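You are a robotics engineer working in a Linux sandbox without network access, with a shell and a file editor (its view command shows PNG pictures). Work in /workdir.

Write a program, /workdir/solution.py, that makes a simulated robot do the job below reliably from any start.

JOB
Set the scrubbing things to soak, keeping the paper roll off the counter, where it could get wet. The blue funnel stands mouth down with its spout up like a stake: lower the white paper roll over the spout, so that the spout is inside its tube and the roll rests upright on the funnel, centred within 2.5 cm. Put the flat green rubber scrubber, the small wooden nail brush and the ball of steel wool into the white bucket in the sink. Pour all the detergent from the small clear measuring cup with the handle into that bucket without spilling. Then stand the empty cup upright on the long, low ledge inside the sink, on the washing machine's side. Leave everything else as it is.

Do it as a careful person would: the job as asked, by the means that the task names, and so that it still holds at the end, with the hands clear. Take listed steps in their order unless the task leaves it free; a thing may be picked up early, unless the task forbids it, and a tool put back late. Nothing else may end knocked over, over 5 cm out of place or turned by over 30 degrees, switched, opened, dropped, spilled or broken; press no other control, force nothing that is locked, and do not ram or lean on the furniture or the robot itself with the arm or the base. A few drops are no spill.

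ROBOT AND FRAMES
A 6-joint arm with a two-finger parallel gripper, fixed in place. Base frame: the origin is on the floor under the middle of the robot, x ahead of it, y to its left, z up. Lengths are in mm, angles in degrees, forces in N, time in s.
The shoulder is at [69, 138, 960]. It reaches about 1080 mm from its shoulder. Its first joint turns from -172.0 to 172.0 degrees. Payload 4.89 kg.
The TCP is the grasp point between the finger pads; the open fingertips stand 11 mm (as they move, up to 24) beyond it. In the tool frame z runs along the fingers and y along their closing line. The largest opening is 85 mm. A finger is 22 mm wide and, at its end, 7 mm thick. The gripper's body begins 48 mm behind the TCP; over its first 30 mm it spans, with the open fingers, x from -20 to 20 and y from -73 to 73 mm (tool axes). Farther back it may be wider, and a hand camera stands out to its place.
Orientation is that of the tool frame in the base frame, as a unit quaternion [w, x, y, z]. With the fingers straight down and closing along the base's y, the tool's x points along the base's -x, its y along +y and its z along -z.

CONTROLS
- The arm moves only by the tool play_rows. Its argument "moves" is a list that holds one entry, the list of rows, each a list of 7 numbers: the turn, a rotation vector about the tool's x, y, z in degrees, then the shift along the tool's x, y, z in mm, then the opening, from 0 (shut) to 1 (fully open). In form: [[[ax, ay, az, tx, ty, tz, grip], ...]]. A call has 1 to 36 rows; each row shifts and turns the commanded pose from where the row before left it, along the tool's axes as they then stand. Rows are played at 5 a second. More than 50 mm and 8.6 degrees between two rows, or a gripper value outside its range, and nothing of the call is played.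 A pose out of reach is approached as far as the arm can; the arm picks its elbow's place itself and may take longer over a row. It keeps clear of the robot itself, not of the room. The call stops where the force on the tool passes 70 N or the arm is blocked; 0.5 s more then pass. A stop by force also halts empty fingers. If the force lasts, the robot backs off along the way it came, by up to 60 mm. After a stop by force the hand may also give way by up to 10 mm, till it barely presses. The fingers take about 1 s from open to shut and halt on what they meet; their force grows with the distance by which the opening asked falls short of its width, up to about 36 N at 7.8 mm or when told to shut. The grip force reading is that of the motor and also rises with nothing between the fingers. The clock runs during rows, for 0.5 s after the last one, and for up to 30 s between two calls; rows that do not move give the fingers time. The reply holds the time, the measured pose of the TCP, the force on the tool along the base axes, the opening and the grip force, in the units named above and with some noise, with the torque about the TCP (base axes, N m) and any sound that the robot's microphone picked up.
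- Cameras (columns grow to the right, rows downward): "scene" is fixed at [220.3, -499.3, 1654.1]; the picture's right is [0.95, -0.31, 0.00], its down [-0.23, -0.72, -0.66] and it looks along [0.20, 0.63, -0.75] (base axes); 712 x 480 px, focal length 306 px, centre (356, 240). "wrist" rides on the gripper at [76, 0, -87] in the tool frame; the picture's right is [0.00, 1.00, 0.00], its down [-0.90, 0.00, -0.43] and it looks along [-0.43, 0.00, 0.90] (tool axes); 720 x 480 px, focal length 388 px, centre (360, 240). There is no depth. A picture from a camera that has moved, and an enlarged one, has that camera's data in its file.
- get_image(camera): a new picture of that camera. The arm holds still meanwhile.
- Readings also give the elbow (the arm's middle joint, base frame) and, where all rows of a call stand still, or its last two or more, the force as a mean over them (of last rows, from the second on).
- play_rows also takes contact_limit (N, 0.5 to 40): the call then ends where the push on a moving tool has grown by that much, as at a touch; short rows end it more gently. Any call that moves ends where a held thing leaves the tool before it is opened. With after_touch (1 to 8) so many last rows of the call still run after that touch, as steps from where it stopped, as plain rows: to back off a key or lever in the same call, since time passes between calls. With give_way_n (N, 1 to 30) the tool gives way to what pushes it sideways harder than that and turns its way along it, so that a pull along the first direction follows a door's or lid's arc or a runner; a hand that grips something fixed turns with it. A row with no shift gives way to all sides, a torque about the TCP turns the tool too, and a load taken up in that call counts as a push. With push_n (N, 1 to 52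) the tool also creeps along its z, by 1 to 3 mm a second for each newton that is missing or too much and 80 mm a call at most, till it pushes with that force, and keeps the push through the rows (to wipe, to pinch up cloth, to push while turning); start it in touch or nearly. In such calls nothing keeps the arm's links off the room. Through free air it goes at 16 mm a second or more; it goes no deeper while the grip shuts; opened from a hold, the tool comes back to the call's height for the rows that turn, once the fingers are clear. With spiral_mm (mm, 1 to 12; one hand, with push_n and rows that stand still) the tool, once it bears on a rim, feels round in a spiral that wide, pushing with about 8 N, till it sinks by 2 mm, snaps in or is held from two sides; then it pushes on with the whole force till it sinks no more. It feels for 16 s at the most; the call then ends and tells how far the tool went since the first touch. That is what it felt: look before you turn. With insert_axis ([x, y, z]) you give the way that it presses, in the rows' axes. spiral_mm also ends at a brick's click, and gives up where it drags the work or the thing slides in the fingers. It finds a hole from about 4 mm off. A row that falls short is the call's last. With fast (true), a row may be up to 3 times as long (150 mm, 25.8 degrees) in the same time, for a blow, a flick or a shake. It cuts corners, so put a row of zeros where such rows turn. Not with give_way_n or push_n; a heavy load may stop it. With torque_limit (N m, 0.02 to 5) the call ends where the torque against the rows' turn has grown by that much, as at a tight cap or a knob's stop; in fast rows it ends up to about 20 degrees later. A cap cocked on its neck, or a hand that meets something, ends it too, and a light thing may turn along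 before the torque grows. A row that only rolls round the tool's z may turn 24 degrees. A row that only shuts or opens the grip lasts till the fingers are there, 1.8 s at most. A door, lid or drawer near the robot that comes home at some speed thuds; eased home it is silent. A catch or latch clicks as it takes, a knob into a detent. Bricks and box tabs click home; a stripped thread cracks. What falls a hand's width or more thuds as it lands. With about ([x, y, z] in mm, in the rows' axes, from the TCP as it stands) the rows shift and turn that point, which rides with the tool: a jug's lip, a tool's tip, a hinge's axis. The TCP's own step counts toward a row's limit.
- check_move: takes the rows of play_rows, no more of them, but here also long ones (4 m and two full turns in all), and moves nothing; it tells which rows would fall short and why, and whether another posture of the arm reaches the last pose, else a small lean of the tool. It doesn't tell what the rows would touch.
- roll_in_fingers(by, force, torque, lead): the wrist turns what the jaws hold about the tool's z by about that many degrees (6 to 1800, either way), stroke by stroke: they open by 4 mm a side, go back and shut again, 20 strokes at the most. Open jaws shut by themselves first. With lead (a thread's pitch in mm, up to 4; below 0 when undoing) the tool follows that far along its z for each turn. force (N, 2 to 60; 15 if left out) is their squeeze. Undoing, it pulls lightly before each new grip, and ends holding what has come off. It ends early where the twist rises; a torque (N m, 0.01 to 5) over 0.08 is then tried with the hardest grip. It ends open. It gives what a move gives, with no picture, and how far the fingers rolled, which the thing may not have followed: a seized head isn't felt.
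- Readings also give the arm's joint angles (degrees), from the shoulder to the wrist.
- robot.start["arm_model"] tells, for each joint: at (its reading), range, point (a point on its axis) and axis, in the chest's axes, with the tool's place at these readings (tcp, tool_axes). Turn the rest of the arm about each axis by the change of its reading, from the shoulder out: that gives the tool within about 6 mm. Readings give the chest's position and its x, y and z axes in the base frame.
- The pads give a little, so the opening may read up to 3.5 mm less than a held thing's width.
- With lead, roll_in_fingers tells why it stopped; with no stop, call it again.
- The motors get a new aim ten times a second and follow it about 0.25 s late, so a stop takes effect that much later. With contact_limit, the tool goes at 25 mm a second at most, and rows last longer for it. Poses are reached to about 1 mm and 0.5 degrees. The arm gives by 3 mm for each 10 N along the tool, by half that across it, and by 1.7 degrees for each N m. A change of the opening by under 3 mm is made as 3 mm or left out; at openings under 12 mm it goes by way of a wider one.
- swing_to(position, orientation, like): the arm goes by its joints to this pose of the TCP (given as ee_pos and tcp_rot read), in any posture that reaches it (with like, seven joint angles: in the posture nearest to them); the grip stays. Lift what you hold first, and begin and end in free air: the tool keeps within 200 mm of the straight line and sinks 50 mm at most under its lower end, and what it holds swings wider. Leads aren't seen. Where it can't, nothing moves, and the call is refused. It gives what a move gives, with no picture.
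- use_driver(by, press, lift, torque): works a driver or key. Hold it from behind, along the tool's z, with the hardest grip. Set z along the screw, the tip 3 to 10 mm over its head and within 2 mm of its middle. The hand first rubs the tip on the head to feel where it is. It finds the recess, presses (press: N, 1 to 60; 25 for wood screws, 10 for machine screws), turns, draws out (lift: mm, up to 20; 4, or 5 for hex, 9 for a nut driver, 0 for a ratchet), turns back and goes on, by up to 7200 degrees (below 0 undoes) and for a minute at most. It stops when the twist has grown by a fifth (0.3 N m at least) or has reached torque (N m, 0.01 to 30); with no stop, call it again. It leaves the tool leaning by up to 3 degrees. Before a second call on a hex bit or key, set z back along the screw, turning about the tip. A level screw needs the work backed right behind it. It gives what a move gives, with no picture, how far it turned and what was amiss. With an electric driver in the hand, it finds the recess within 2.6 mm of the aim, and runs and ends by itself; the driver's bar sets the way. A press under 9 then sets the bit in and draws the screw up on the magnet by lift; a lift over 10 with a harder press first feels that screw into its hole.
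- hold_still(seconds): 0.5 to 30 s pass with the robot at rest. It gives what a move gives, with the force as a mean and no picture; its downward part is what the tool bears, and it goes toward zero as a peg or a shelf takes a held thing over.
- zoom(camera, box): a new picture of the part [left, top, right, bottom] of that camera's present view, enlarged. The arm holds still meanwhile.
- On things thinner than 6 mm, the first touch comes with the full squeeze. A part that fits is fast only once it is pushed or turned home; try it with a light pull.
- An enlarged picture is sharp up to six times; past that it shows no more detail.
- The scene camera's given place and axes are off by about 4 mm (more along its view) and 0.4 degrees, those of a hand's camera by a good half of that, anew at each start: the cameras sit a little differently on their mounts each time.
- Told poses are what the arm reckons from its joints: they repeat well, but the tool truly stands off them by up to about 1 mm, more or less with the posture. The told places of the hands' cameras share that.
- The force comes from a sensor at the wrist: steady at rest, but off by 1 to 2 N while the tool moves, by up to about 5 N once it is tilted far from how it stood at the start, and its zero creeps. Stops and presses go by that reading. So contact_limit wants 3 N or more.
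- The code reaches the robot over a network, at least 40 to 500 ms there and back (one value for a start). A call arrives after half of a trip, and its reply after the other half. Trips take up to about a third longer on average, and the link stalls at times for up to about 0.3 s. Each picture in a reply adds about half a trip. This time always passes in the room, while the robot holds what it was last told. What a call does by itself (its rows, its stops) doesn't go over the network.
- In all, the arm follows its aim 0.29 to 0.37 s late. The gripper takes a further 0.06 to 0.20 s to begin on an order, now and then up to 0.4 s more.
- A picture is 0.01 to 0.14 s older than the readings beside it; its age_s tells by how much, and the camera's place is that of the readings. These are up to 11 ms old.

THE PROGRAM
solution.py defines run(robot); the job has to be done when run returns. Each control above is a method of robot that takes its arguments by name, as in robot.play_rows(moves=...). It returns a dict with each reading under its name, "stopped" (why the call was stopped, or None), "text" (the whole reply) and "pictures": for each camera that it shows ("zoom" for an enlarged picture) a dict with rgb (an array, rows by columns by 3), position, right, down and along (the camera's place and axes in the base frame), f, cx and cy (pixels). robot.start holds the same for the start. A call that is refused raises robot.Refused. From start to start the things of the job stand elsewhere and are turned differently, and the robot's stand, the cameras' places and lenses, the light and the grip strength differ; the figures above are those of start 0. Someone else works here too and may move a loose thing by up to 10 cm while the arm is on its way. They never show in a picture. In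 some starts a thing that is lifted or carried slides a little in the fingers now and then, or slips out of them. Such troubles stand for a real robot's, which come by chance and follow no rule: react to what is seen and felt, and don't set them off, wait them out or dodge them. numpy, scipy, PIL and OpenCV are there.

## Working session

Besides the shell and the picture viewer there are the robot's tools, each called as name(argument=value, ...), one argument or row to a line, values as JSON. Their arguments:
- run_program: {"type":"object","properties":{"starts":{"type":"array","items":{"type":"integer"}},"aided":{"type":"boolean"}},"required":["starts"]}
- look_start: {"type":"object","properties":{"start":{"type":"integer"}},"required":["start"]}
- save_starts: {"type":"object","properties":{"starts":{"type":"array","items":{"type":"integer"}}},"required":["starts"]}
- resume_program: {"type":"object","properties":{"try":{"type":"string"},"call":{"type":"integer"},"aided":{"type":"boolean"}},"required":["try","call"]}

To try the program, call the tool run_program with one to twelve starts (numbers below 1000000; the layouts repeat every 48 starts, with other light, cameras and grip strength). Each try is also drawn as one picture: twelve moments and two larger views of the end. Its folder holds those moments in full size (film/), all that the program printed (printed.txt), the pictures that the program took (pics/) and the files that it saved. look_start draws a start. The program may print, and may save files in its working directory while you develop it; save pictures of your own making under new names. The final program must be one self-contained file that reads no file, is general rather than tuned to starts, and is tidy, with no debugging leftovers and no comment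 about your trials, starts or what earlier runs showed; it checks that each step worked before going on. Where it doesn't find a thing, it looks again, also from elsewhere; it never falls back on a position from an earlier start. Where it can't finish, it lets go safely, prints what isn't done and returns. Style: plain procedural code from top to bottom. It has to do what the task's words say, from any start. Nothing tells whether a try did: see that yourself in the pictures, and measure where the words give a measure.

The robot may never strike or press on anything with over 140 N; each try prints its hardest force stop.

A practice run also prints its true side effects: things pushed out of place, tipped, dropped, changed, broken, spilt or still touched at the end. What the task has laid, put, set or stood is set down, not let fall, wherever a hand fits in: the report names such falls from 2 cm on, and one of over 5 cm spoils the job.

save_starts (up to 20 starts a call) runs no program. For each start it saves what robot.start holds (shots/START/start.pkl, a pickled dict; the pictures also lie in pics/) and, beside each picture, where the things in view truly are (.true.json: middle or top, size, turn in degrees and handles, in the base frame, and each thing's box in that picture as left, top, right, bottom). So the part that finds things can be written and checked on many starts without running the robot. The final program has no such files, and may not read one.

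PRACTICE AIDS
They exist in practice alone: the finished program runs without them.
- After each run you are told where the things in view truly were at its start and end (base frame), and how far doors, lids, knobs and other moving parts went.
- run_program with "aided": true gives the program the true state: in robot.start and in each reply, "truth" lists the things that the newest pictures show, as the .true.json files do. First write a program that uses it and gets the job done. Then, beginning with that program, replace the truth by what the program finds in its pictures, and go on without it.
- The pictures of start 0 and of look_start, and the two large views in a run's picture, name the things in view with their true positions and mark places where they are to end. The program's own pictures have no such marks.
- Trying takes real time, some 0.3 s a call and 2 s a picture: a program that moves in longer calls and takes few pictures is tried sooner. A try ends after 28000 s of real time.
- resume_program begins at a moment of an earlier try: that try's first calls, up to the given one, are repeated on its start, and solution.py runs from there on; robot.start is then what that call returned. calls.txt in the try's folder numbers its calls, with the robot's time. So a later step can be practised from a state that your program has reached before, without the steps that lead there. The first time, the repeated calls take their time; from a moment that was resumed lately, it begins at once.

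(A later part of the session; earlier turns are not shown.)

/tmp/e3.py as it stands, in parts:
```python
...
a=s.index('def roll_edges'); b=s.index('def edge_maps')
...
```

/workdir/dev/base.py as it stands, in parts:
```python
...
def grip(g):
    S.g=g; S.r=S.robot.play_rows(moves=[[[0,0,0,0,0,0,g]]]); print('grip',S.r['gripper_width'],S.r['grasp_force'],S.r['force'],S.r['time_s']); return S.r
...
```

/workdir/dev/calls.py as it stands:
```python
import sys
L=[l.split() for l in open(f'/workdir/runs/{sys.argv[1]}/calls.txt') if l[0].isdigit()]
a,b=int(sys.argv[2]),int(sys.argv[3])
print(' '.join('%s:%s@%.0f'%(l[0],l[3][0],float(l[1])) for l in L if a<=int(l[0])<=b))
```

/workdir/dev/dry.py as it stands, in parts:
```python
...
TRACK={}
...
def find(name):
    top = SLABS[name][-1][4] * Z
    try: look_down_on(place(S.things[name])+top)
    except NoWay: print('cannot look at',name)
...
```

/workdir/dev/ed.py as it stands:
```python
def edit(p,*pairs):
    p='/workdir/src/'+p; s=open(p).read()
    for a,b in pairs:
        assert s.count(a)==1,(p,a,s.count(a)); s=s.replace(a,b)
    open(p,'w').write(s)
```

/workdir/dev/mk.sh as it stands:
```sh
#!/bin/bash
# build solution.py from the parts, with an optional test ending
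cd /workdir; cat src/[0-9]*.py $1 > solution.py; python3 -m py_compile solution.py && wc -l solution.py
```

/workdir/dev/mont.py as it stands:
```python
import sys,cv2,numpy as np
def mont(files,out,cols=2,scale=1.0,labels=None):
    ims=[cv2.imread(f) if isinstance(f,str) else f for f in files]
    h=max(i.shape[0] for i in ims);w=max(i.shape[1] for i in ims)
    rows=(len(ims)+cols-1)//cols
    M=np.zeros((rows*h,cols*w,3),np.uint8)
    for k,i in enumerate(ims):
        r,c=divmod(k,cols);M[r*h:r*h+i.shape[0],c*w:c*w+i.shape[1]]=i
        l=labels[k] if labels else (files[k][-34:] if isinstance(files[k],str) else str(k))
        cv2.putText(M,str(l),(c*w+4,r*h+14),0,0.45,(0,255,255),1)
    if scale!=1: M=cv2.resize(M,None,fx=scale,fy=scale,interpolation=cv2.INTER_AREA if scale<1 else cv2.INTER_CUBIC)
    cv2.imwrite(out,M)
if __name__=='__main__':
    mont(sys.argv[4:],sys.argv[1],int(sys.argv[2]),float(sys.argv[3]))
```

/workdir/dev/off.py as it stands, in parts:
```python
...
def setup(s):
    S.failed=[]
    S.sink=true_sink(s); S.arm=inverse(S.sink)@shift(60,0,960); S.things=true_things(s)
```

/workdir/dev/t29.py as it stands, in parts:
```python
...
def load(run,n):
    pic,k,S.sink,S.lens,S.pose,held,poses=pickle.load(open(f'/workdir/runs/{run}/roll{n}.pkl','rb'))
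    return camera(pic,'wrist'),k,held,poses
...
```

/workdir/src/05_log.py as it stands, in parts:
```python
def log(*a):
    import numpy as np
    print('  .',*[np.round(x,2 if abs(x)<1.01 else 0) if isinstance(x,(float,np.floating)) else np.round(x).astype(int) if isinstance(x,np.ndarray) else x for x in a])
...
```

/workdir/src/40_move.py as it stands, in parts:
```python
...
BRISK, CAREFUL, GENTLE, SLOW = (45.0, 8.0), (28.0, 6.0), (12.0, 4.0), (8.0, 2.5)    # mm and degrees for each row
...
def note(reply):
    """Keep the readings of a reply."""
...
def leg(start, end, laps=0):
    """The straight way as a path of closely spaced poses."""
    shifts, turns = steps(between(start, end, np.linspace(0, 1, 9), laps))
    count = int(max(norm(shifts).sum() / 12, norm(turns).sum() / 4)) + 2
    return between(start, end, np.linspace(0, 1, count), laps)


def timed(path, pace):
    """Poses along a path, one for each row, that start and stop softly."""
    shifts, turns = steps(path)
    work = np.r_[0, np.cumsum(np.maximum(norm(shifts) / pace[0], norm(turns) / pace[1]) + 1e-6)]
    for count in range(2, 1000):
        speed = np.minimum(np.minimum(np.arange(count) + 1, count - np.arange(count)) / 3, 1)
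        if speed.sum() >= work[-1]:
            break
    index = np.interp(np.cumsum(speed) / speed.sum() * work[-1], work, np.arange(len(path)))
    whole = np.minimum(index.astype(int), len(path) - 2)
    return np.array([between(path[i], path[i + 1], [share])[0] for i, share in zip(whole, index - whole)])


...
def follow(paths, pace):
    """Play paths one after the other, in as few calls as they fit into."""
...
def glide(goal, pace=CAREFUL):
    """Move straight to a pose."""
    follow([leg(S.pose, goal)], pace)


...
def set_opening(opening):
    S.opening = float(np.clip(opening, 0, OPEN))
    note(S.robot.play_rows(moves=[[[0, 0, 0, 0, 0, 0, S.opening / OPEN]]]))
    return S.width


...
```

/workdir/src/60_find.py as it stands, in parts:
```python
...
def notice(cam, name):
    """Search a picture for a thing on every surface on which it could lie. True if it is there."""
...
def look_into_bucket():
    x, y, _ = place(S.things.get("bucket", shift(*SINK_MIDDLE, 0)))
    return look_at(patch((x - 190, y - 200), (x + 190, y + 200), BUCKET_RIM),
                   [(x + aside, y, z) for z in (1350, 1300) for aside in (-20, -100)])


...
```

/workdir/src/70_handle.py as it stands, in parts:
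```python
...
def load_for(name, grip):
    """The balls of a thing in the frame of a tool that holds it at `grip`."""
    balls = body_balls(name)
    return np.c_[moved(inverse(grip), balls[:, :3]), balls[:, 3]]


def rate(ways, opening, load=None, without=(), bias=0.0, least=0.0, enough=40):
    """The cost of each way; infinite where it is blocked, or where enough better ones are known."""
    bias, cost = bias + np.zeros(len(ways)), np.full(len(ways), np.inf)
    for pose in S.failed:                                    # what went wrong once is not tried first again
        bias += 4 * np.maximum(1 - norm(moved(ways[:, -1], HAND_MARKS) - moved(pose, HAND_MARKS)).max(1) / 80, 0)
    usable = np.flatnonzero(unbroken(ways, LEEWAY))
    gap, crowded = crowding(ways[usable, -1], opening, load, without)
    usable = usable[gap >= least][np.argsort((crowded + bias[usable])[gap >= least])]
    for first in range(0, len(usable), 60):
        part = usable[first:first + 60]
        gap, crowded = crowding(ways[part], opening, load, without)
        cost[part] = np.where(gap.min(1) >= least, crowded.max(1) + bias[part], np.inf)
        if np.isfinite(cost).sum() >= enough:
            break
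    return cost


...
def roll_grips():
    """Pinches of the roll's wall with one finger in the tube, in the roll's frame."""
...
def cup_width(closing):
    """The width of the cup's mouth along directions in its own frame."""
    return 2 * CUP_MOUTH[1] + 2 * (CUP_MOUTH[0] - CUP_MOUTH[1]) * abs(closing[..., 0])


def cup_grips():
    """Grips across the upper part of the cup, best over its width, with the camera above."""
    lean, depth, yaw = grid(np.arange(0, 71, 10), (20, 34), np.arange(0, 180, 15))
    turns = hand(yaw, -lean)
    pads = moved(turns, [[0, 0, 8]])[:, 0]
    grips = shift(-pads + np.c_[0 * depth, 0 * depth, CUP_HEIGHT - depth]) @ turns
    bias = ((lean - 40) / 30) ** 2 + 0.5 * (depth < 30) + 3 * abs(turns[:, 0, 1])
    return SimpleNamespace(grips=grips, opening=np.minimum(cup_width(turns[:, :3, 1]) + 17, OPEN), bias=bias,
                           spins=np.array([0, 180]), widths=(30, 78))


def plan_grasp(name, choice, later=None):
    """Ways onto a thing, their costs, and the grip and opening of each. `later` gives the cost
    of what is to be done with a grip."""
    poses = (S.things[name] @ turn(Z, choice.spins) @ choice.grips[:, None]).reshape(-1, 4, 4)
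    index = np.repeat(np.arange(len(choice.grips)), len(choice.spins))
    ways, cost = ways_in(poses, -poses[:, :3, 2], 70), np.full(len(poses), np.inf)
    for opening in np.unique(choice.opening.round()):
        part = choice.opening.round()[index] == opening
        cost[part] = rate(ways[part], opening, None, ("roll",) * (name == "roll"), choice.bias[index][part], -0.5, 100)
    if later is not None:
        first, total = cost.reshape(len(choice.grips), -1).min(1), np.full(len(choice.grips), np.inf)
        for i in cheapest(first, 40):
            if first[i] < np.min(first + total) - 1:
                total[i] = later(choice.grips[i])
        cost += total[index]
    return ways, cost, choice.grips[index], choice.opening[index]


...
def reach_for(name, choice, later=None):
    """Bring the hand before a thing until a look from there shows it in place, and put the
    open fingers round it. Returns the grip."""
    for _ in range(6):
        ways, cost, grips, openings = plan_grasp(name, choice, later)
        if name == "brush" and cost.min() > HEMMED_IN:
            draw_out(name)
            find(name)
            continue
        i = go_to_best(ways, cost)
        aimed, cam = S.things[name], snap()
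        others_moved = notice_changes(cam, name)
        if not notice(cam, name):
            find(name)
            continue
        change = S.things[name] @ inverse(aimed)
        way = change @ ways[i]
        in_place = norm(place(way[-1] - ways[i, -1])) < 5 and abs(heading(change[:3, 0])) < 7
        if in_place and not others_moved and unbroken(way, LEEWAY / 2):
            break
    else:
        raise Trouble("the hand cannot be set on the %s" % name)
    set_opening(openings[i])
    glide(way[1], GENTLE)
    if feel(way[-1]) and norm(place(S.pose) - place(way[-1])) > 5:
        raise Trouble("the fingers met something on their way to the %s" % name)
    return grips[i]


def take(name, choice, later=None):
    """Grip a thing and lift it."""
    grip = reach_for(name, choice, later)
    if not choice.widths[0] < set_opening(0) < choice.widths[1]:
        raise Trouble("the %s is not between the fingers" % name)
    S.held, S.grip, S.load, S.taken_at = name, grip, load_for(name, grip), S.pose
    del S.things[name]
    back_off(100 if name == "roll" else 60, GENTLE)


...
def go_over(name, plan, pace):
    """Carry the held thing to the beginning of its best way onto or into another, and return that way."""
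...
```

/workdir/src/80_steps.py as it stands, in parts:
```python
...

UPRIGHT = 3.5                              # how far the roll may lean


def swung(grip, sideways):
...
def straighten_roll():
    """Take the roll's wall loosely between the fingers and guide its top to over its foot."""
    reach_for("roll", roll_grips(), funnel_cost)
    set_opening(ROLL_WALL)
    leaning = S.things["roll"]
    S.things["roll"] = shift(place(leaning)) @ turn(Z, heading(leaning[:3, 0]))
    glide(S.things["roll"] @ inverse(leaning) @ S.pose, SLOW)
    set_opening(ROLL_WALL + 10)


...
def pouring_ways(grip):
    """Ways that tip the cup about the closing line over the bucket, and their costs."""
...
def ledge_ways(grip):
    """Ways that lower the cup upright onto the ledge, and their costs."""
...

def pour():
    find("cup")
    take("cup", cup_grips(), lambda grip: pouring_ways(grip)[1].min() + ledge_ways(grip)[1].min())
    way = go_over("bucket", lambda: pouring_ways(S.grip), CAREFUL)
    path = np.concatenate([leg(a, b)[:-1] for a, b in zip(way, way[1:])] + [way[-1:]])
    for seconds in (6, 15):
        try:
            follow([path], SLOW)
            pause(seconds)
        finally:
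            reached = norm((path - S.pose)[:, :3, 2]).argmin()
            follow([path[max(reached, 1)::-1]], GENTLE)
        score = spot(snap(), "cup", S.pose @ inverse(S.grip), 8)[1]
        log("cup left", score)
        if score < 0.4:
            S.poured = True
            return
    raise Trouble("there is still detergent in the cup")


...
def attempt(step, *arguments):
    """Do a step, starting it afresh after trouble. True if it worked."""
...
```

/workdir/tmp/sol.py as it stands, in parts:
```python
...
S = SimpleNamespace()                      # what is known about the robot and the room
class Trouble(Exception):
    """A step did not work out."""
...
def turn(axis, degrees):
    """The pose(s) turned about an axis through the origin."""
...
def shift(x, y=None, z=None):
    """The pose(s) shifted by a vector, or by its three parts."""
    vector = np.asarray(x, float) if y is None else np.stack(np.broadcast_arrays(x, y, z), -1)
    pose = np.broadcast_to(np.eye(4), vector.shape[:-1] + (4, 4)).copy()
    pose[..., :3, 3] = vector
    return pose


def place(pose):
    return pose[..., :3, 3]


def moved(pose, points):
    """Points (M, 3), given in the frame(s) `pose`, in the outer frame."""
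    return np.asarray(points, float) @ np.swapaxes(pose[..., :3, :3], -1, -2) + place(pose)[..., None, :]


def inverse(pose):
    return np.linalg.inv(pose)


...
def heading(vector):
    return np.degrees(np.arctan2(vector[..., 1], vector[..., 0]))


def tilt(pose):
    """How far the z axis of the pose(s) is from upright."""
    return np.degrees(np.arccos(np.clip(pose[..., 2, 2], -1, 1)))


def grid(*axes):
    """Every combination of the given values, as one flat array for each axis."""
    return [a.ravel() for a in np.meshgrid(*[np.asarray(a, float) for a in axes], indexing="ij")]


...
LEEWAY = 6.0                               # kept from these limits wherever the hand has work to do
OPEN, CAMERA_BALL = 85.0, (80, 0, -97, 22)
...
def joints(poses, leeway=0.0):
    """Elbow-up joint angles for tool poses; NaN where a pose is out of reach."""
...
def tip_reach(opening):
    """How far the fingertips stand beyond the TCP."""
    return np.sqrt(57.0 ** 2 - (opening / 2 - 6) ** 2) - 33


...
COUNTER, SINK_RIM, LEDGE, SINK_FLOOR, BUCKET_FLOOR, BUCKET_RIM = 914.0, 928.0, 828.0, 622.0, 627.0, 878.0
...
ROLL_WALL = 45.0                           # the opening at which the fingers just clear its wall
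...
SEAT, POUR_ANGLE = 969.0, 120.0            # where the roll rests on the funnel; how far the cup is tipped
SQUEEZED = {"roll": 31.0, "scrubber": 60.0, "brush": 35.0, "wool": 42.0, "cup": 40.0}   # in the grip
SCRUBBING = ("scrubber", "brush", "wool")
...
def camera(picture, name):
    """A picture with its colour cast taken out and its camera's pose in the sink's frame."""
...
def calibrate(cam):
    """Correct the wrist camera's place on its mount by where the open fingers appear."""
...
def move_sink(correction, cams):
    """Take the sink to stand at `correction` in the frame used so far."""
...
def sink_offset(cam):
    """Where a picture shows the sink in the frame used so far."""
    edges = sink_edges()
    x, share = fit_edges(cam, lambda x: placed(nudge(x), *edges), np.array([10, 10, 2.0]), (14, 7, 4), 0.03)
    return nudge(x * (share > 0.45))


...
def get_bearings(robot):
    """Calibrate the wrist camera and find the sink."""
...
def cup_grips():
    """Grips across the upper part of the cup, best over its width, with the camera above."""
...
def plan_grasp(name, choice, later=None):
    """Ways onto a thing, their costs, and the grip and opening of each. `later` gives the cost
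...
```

View /workdir/tmp/m.png

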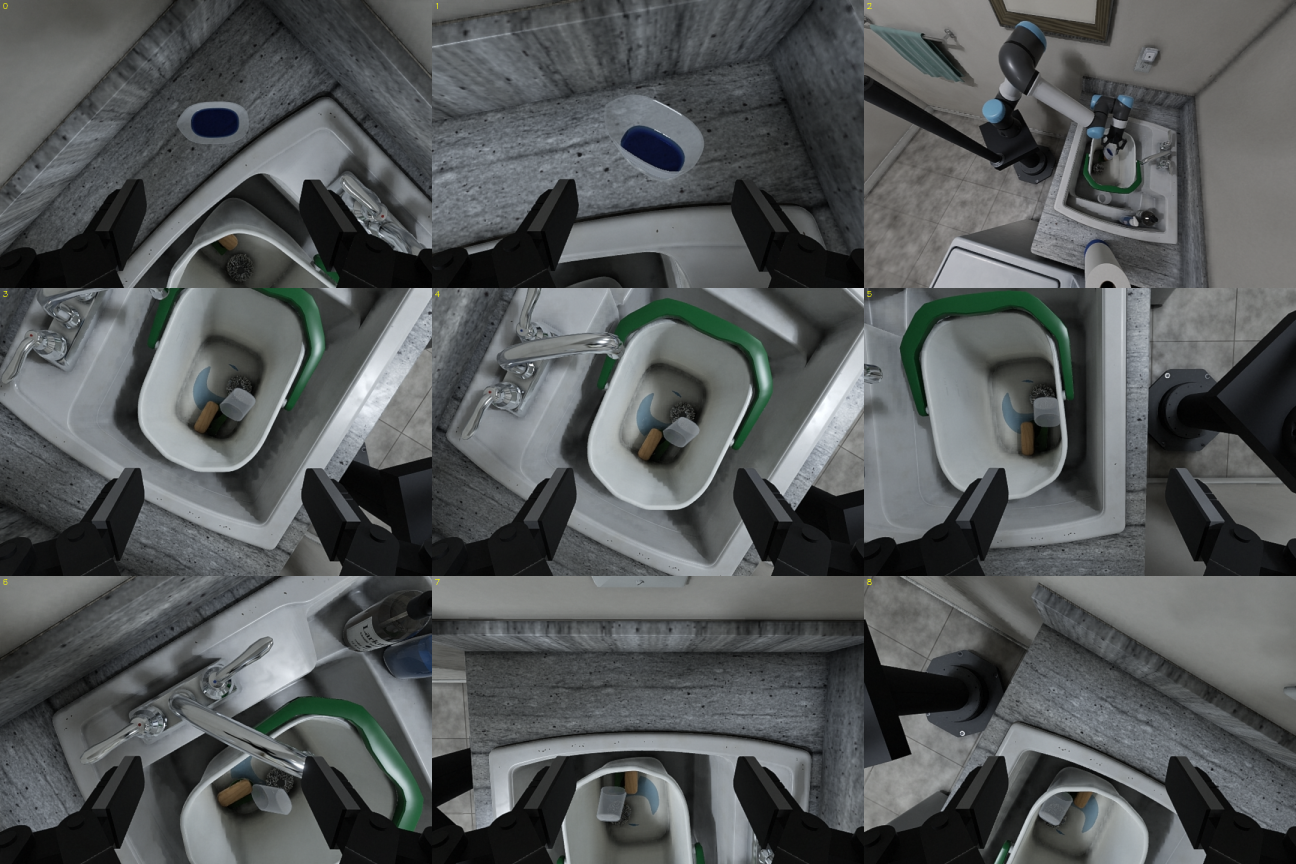

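```bash
cd /workdir && ls dev/x_*; python3 dev/calls.py 045_start9 108 120; cat > dev/x_cup.py <<'E'


def run(robot):
    start = dict(robot.start); r = robot.hold_still(seconds=0.5); start.update(r)
    import json
    start["pictures"] = {n: robot.get_image(camera=n)["pictures"][n] for n in ("scene", "wrist")}
    start["arm_model"] = {"point": [[60, 0, 0]]}
    robot.start = start
    get_bearings(robot)
    attempt(survey2)
    global play
    old = play
    def play(poses, **o):
        r = old(poses, **o)
        if S.held == "cup":
            t = robot.get_image(camera="scene")["truth"]; t = t["things"] if isinstance(t, dict) else t
            for k in t:
                if k["name"] == "measuring cup":
                    c = moved(inverse(S.sink), [k["centre"]])[0]; e = S.pose @ inverse(S.grip)
                    log("cup in tool", moved(inverse(S.pose), [c])[0], "exp", moved(inverse(S.grip), [43 * Z])[0], "tilt", k["tilt"], tilt(e), "w", S.width, r["grasp_force"], "closing", S.grip[:3, 1] * 100, "lean", 180 - tilt(S.grip))
        return r
    print(attempt(pour), attempt(stand_cup))


def survey2():
    cam = look_into_bucket(); calibrate(cam); move_sink(sink_offset(cam), [cam]); notice(cam, "bucket")
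    S.things["cup"] = shift(220, 590, COUNTER); S.things.pop("unseen"); S.things["berth"] = shift(40, -160, SEAT)
E
python3 - <<'E'
import pickle
s=pickle.load(open('/workdir/shots/9/start.pkl','rb')); print(s['arm_model']['point'][0], s['arm_model']['range'])
E
```

```text
dev/x_aided.py
dev/x_probe.py
dev/x_roll.py
dev/x_survey.py
dev/x_t.py
108:p@279 109:p@280 110:c@280 111:p@284 112:g@284 113:c@286 114:p@290 115:g@290 116:c@294 117:p@297 118:g@297 119:p@300 120:p@302
[60.0, 0.0, 0.0] [[-170.0, 170.0], [-95.0, 112.0], [0.0, 0.0], [2.0, 164.0], [-66.0, 273.0], [-170.0, 170.0], [-175.0, 175.0]]
```

```bash
cd /workdir && dev/mk.sh dev/x_cup.py
```

```text
1558 solution.py
```

resume_program(
  try="045_start9",
  call=111,
  aided=true,
)

```text
start 9: the program ran to its end; ended at 385 s after 48 calls; force stops 0; side effects: none; picture: runs/046_start9/film.png
truly, at the start (base frame, mm): kitchen roll middle [47.0, -682.0, 1029.0], turned -50.0 degrees; funnel middle [189.0, -865.0, 976.0], turned -44.0 degrees; silicone scrubber middle [834.0, -559.0, 935.0], turned -135.0 degrees; bucket middle [504.0, -532.0, 751.0], turned -129.0 degrees; nail brush middle [590.0, -121.0, 931.0], turned 46.0 degrees; steel scourer middle [642.0, -191.0, 931.0], turned -58.0 degrees; measuring cup middle [853.0, -442.0, 957.0], turned -88.0 degrees; sink ledge top [277.0, -713.0, 828.0], turned -135.0 degrees
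truly, at the end (base frame, mm): kitchen roll middle [179.0, -854.0, 1085.0], turned 46.0 degrees; funnel middle [189.0, -865.0, 976.0], turned -44.0 degrees; silicone scrubber middle [538.0, -444.0, 633.0], turned -26.0 degrees; bucket middle [504.0, -532.0, 751.0], turned -129.0 degrees; nail brush middle [561.0, -458.0, 656.0], turned 45.0 degrees; steel scourer middle [454.0, -510.0, 643.0], turned -148.0 degrees; measuring cup middle [251.0, -683.0, 871.0], turned 137.0 degrees; sink ledge top [277.0, -713.0, 828.0], turned -135.0 degrees; hand soap pump middle [381.0, -826.0, 976.0], slid to -0.0 (shut 0.0, open 9.0); bucket handle middle [418.0, -638.0, 886.0], turned to -0.0 degrees (shut 0.0, open 164.0); hand soap bottle middle [380.0, -829.0, 894.0], turned -131.0 degrees; castile soap pump middle [455.0, -855.0, 980.0], slid to -0.0 (shut 0.0, open 9.0); castile soap bottle middle [458.0, -859.0, 897.0], turned -135.0 degrees; swivel spout middle [638.0, -655.0, 1019.0], turned to 35.5 degrees (shut -35.0, open 60.0); tall plastic cup middle [363.0, -691.0, 695.0], turned -135.0 degrees; cold tap handle middle [673.0, -708.0, 969.0], turned to 0.0 degrees (shut 0.0, open 80.0)
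truly, parts that move: hand soap pump slides from 0 (shut) to 9 (open) mm: -0 at the start, -0 to -0 on the way, -0 at the end; swivel spout turns from -35 (shut) to 60 (open) degrees: 35.5 at the start, 35.5 to 35.5 on the way, 35.5 at the end; cold tap handle turns from 0 (shut) to 80 (open) degrees: 0 at the start, 0 to 0 on the way, 0 at the end; bucket handle turns from 0 (shut) to 164 (open) degrees: -0 at the start, -0 to -0 on the way, -0 at the end; hot tap handle turns from 0 (shut) to 80 (open) degrees: 0 at the start, 0 to 0 on the way, 0 at the end; castile soap pump slides from 0 (shut) to 9 (open) mm: -0 at the start, -0 to -0 on the way, -0 at the end; left sink cabinet door turns from 0 (shut) to 86 (open) degrees: 0 at the start, 0 to 0 on the way, 0 at the end
  . cup in tool [-7  0 14] exp [-6  0 15] tilt 0 0.27 w 71.0 30.0 closing [97 26  0] lean 40.0
  . cup in tool [-7  1 14] exp [-6  0 15] tilt 20 20.0 w 71.0 30.0 closing [97 26  0] lean 40.0
  . cup in tool [-8 -1 14] exp [-6  0 15] tilt 0 0.08 w 71.0 29.0 closing [97 26  0] lean 40.0
  . cup in tool [-9 -1 13] exp [-6  0 15] tilt 63 63.0 w 71.0 30.0 closing [97 26  0] lean 40.0
  . cup in tool [-9  0 15] exp [-6  0 15] tilt 120 120.0 w 71.0 29.0 closing [97 26  0] lean 40.0
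  . cup in tool [-8 -1 14] exp [-6  0 15] tilt 60 60.0 w 71.0 29.0 closing [97 26  0] lean 40.0
  . cup in tool [-7  0 14] exp [-6  0 15] tilt 1 0.26 w 71.0 28.0 closing [97 26  0] lean 40.0
  . cup left 0.0
  . cup in tool [-7 -1 13] exp [-6  0 15] tilt 2 0.27 w 70.0 28.0 closing [97 26  0] lean 40.0
  . cup in tool [-6 -1 13] exp [-6  0 15] tilt 2 0.15 w 70.0 29.0 closing [97 26  0] lean 40.0
  . cup in tool [-6  0 13] exp [-6  0 15] tilt 2 0.03 w 70.0 28.0 closing [97 26  0] lean 40.0
  . cup touch -4.0 limit 26
  . MOVED cup [ 31 318 867] [-40   6 871]
  . cup stands 0.65 0.67 0.67
True True
```

```bash
cd /workdir/dev && cat > t34.py <<'E'
from off import *
def one(s,rot=0):
    setup(s); T=S.things; T['berth']=T['roll']=shift(*place(T['funnel'])[:2],SEAT)
    for n in SCRUBBING: T.pop(n)
    T['cup']=T['cup']@turn(Z,rot)
    out=[]
    for only in (0,1):
        ch=cup_grips()
        if only:
            m=abs(ch.grips[:,0,1])<0.3; ch.grips,ch.opening,ch.bias=ch.grips[m],ch.opening[m],ch.bias[m]
        ways,cost,grips,op=plan_grasp('cup',ch,lambda grip: pouring_ways(grip)[1].min() + ledge_ways(grip)[1].min())
        i=cost.argmin(); g=grips[i]
        if not np.isfinite(cost[i]): out.append('none'); continue
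        pw,pc=pouring_ways(g); j=pc.argmin()
        lip=moved(pw[j,0]@inverse(g),[86*Z])[0,2]
        out.append('cost %.1f off %2d lean %2d lip %d pour %.1f'%(cost[i],round(np.degrees(np.arcsin(min(abs(g[0,1]),1)))),round(180-tilt(g)),lip,pc[j]))
        if abs(g[0,1])<.3: break
    print(s,place(T['cup'])[:2].round(),round(heading(T['cup'][:3,0]))%180,' | '.join(out),flush=True)
for s in map(int,sys.argv[1:]): one(s)
E
export OMP_NUM_THREADS=1; python3 t34.py $(seq 0 17) > ../tmp/a & python3 t34.py $(seq 18 35) > ../tmp/b; wait; cat ../tmp/a ../tmp/b
```

```text
0 [107. 628.] 167 cost 5.0 off 30 lean 40 lip 1030 pour 2.0 | none
1 [255. 640.] 109 cost 3.6 off 15 lean 40 lip 910 pour 0.7
2 [279. 628.] 163 cost 4.0 off 75 lean 40 lip 910 pour 0.0 | none
3 [245. 630.] 130 cost 4.4 off 30 lean 40 lip 910 pour 1.4 | none
4 [240. 607.] 147 cost 3.4 off 45 lean 40 lip 910 pour 0.2 | none
5 [242. 622.] 120 cost 4.9 off 75 lean 50 lip 910 pour 0.0 | cost 6.5 off 15 lean 50 lip 910 pour 0.5
6 [130. 591.] 105 cost 3.3 off  0 lean 40 lip 910 pour 0.8
7 [226. 627.] 41 cost 3.4 off  0 lean 40 lip 910 pour 1.1
8 [252. 649.] 86 cost 3.5 off  0 lean 40 lip 910 pour 1.0
9 [216. 599.] 137 cost 4.2 off 75 lean 40 lip 909 pour 0.0 | none
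10 [ 80. 653.] 54 cost 3.5 off 15 lean 40 lip 910 pour 0.6
11 [ 98. 634.] 47 cost 2.7 off  0 lean 40 lip 950 pour 0.7
12 [154. 602.] 91 cost 2.8 off  0 lean 40 lip 910 pour 0.8
13 [ 86. 654.] 124 cost 4.0 off 15 lean 40 lip 910 pour 1.1
14 [162. 617.] 179 cost 5.4 off 90 lean 40 lip 910 pour 1.5 | cost 6.4 off  0 lean 40 lip 1030 pour 2.0
15 [194. 619.] 95 cost 2.8 off 15 lean 40 lip 910 pour 0.0
16 [169. 619.] 12 cost 5.7 off 30 lean 40 lip 1030 pour 2.5 | cost 13.1 off 15 lean  0 lip 1070 pour 4.3
17 [235. 618.] 34 cost 3.4 off 15 lean 40 lip 910 pour 0.6
18 [186. 640.] 127 cost 4.0 off 15 lean 40 lip 950 pour 1.2
19 [284. 603.] 143 cost 5.2 off 75 lean 50 lip 910 pour 0.0 | none
20 [205. 655.] 156 cost 3.6 off 75 lean 40 lip 910 pour 0.0 | none
21 [274. 634.] 148 cost 4.9 off 60 lean 40 lip 910 pour 1.1 | none
22 [ 78. 653.] 9 cost 4.2 off 60 lean 40 lip 910 pour 0.5 | none
23 [179. 632.] 77 cost 2.8 off 15 lean 40 lip 910 pour 0.0
24 [245. 621.] 12 cost 3.4 off 30 lean 40 lip 910 pour 0.3 | none
25 [223. 607.] 24 cost 3.8 off 15 lean 40 lip 910 pour 1.4
26 [207. 610.] 173 cost 3.5 off 15 lean 40 lip 950 pour 1.2
27 [168. 607.] 88 cost 2.4 off  0 lean 40 lip 910 pour 0.0
28 [196. 610.] 113 cost 3.0 off 30 lean 40 lip 910 pour 0.0 | cost 3.2 off 15 lean 40 lip 910 pour 0.3
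29 [271. 624.] 104 cost 4.2 off 15 lean 40 lip 910 pour 1.3
30 [265. 641.] 54 cost 2.8 off 15 lean 40 lip 910 pour 0.0
31 [265. 656.] 155 cost 4.9 off 60 lean 40 lip 950 pour 1.2 | none
32 [290. 600.] 134 cost 4.1 off 90 lean 40 lip 910 pour 0.5 | none
33 [284. 606.] 170 cost 4.0 off 75 lean 40 lip 910 pour 0.5 | cost 5.6 off 15 lean 30 lip 1070 pour 2.7
34 [218. 651.] 93 cost 4.0 off  0 lean 40 lip 910 pour 1.2
35 [236. 637.] 18 cost 3.1 off 30 lean 40 lip 909 pour 0.0 | cost 6.0 off 15 lean 50 lip 910 pour 0.5
```

```bash
cd /workdir/dev && python3 - <<'E'
from ed import edit
edit('70_handle.py',
('''    """Grips across the upper part of the cup, best over its width, with the camera above."""
    lean, depth, yaw = grid(np.arange(0, 71, 10), (20, 34), np.arange(0, 180, 15))
''','''    """Grips across the upper part of the cup, best on its flat sides, with the camera above."""
    lean, depth, yaw = grid(np.arange(0, 71, 10), (20, 34), np.arange(0, 360, 15))
'''),
("+ 3 * abs(turns[:, 0, 1])\n","+ 3 * abs(turns[:, 0, 1]) + 4 * (abs(turns[:, 0, 1]) > 0.3)\n"),
("spins=np.array([0, 180]), widths=(30, 78))","spins=np.zeros(1), widths=(30, 78))"),
('''    """Bring the hand before a thing until a look from there shows it in place, and put the
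    open fingers round it. Returns the grip."""''','''    """Bring the hand before a thing until a look from there shows it in place, and put the
    open fingers round it. Returns the grip."""'''),
('''def take(name, choice, later=None):
    """Grip a thing and lift it."""
    grip = reach_for(name, choice, later)
    if not choice.widths[0] < set_opening(0) < choice.widths[1]:
        raise Trouble("the %s is not between the fingers" % name)
''','''def grasp(name, choice, later=None):
    """Shut the fingers on a thing. Returns the grip."""
    grip = reach_for(name, choice, later)
    if not choice.widths[0] < set_opening(0) < choice.widths[1]:
        raise Trouble("the %s is not between the fingers" % name)
    return grip


def take(name, choice, later=None):
    """Grip a thing and lift it."""
    grip = grasp(name, choice, later)
'''))
edit('80_steps.py',
('''def pour():
    find("cup")
    take("cup", cup_grips(), lambda grip: pouring_ways(grip)[1].min() + ledge_ways(grip)[1].min())
    way = go_over("bucket", lambda: pouring_ways(S.grip), CAREFUL)
    path = np.concatenate([leg(a, b)[:-1] for a, b in zip(way, way[1:])] + [way[-1:]])
''','''def pouring_cost(grip):
    return pouring_ways(grip)[1].min() + ledge_ways(grip)[1].min()


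def cup_askew():
    """By how much the cup has to turn for its narrow end to point at the sink."""
    return (170 - heading(S.things["cup"][:3, 0])) % 180 - 90


def turning_ways(grip):
    """Ways that turn the standing cup all or part of that, and their costs."""
    share, x, y = grid((1, 0.75, 0.5), (0, -30), (0, -15, -30, 15))
    done = np.linspace(0, 1, 6)
    ways = (shift(np.c_[x, y, 0 * x][:, None] * done[:, None]) @ S.things["cup"]
            @ turn(Z, np.outer(share, done) * cup_askew()) @ grip)
    bias = (1 - share) * abs(cup_askew()) / 6 + np.hypot(x, y) / 30
    return ways, rate(shift(6 * Z) @ ways, cup_width(grip[:3, 1]), load_for("cup", grip), ("cup",), bias, -1)


def turn_cup():
    """Turn the cup where it stands, so that the hand can then take it by its flat sides."""
    grip = grasp("cup", cup_grips(), lambda grip: turning_ways(grip)[1].min())
    ways, cost = turning_ways(grip)
    follow([through(ways[cost.argmin()])], GENTLE)
    log("turned", cup_askew(), heading(S.things["cup"][:3, 0]), heading((S.pose @ inverse(grip))[:3, 0]), grip[0, 1], cost.min())
    S.things["cup"] = S.pose @ inverse(grip)
    set_opening(S.width + 13)
    glide(S.pose @ shift(0, 0, -70), GENTLE)
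    find("cup")


def pour():
    find("cup")
    for _ in range(2):
        if abs(cup_askew()) > 20 and plan_grasp("cup", cup_grips(), pouring_cost)[1].min() > AWKWARD:
            with suppress(NoWay):
                turn_cup()
    take("cup", cup_grips(), pouring_cost)
    log("cup grip", S.grip[0, 1], 180 - tilt(S.grip))
    path = through(go_over("bucket", lambda: pouring_ways(S.grip), CAREFUL))
'''),
("UPRIGHT = 3.5                              # how far the roll may lean\n","UPRIGHT = 3.5                              # how far the roll may lean\nAWKWARD = 5.0                              # the cost of pouring from which the cup is turned first\n"))
edit('40_move.py',('''def timed(path, pace):''','''def through(way):
    """The path that goes straight from each pose of a way to the next."""
    return np.concatenate([leg(a, b)[:-1] for a, b in zip(way, way[1:])] + [way[-1:]])


def timed(path, pace):'''))
E
cat > t35.py <<'E'
import sys
args=sys.argv[1:]; sys.argv=['dry.py','0']
exec(open('dry.py').read())
L=[]
sol.log=lambda *a: L.append(' '.join(str(round(float(x),2 if abs(x)<1.01 else None)) if not isinstance(x,str) else x for x in a)) if a[0] in('turned','cup grip') else None
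_g=sol.grasp
def grasp(name,*a):
    TRACK['name']=name; return _g(name,*a)
sol.grasp=grasp
for s in map(int,args[1:]):
    t=time.time(); setup(s); st=start(s); S.robot=SimpleNamespace(Refused=Refused); S.opening=S.width=OPEN; S.held=S.load=None; S.placed=set(); S.poured=False
    S.lens={'wrist':np.eye(4)}; note(st); S.mount=inverse(S.pose)@camera(st['pictures']['wrist'],'wrist').pose; TRACK['rows']=0
    T=S.things; T['berth']=T['roll']=shift(*place(T['funnel'])[:2],SEAT)
    for n in SCRUBBING: T.pop(n)
    T['cup']=T['cup']@turn(Z,float(args[0])); L.clear()
    look_into_bucket(); out=io.StringIO()
    with contextlib.redirect_stdout(out): ok=attempt(pour),attempt(stand_cup)
    print(s,all(ok),round(time.time()-t),'; '.join(L),out.getvalue().replace('\n','; '),flush=True)
E
export OMP_NUM_THREADS=1; python3 t35.py 0 $(seq 0 17) > ../tmp/a & python3 t35.py 0 $(seq 18 35) > ../tmp/b; wait; cat ../tmp/a ../tmp/b
```

```text
0 True 12 turned -87 -13 -100 0.5 0.5; cup grip 0.0 60 
1 True 3 cup grip 0.26 40 
2 True 7 turned -83 163 101 -0.87 3; cup grip -0.26 40 
3 True 6 turned -50 130 80 -0.5 0.0; cup grip -0.0 40 
4 True 10 turned -67 -33 -100 -0.0 1; cup grip -0.26 40 
5 True 7 turned -40 -60 -100 0.26 1; cup grip 0.0 50 
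6 True 15 cup grip -0.0 40 
7 True 8 cup grip 0.0 40 
8 True 2 cup grip 0.0 40 
9 True 6 turned -57 -43 -100 0.71 0.0; cup grip 0.0 40 
10 True 4 cup grip 0.26 40 
11 True 10 cup grip 0.0 40 
12 True 4 cup grip -0.0 40 
13 True 3 cup grip 0.26 40 
14 True 6 turned 81 -1.0 80 0.71 0.0; cup grip -0.0 50 
15 True 5 cup grip -0.26 40 
16 True 12 turned 68 12 80 0.0 0.0; cup grip -0.0 50 
17 True 11 cup grip -0.26 40 
18 True 7 cup grip 0.26 40 
19 True 10 turned -63 -37 -100 0.26 1; cup grip 0.0 40 
20 True 6 turned -76 156 80 -0.71 1.0; cup grip -0.0 40 
21 True 6 turned -68 -32 -83 0.87 3; cup grip 0.26 40 
22 True 9 turned 71 -171 -100 -0.87 1; cup grip 0.0 40 
23 True 5 cup grip -0.26 40 
24 True 5 turned 68 12 80 0.5 0.0; cup grip -0.26 40 
25 True 8 cup grip 0.26 40 
26 True 4 cup grip 0.26 40 
27 True 3 cup grip -0.0 40 
28 True 10 cup grip 0.26 40 
29 True 1 cup grip -0.26 40 
30 True 9 cup grip 0.26 40 
31 True 5 turned -75 155 99 -0.87 4; cup grip -0.0 40 
32 True 7 turned -54 134 80 -0.71 0.0; cup grip -0.0 40 
33 True 6 turned -90 170 125 -0.26 8; turned -45 125 80 -0.5 0.03; cup grip -0.26 40 
34 True 3 cup grip 0.0 40 
35 True 5 turned 62 18 80 0.26 0.0; cup grip 0.26 40 
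```

```bash
cd /workdir/dev && python3 - <<'E'
from ed import edit
edit('70_handle.py',
('''    for opening in np.unique(choice.opening.round()):
''','''    bias = (choice.bias.reshape(len(choice.grips), -1) + 0 * choice.spins).ravel()
    for opening in np.unique(choice.opening.round()):
'''),("choice.bias[index][part]","bias[part]"),
('''    """Grip a thing and lift it."""
    grip = grasp(name, choice, later)
''','''    """Grip a thing and lift it."""
    grip = grasp(name, choice, later)
    if name in SCRUBBING:                                    # the shutting fingers have centred it
        grip = shift(0, -moved(grip, [[0, 0, tip_reach(SQUEEZED[name]) - 10]])[0, 1], 0) @ grip
'''))
edit('80_steps.py',('''    reach_for("roll", roll_grips(), funnel_cost)
    set_opening(ROLL_WALL)
    leaning = S.things["roll"]
    S.things["roll"] = shift(place(leaning)) @ turn(Z, heading(leaning[:3, 0]))
''','''    choice = roll_grips()
    ends = shift(place(S.things["roll"])) @ turn(Z, choice.spins) @ choice.grips[:, None]
    choice.bias = choice.bias[:, None] + 20 * np.isnan(joints(ends, LEEWAY)[..., 0])
    reach_for("roll", choice)
    set_opening(ROLL_WALL)
    leaning, S.things["roll"] = S.things["roll"], shift(place(S.things["roll"]))
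'''))
E
./mk.sh; grep -n "S.things\[\"roll\"\] =\|keep(name" ../src/*.py
```

```text
1583 solution.py
../src/60_find.py:168:def keep(name, pose):
../src/60_find.py:188:            keep(name, pose if seated else shift(moved(pose, [ROLL_HEIGHT * Z])[0] - ROLL_HEIGHT * Z))
../src/60_find.py:208:        keep(name, best[0])
../src/60_find.py:219:                keep(name, pose)
../src/60_find.py:258:        keep(name, pose)
../src/80_steps.py:65:    leaning, S.things["roll"] = S.things["roll"], shift(place(S.things["roll"]))
../src/80_steps.py:79:        S.things["roll"] = shift(*moved(S.things["roll"], [ROLL_HEIGHT * Z])[0, :2], SEAT)
../src/80_steps.py:146:        keep(name, pose)
```

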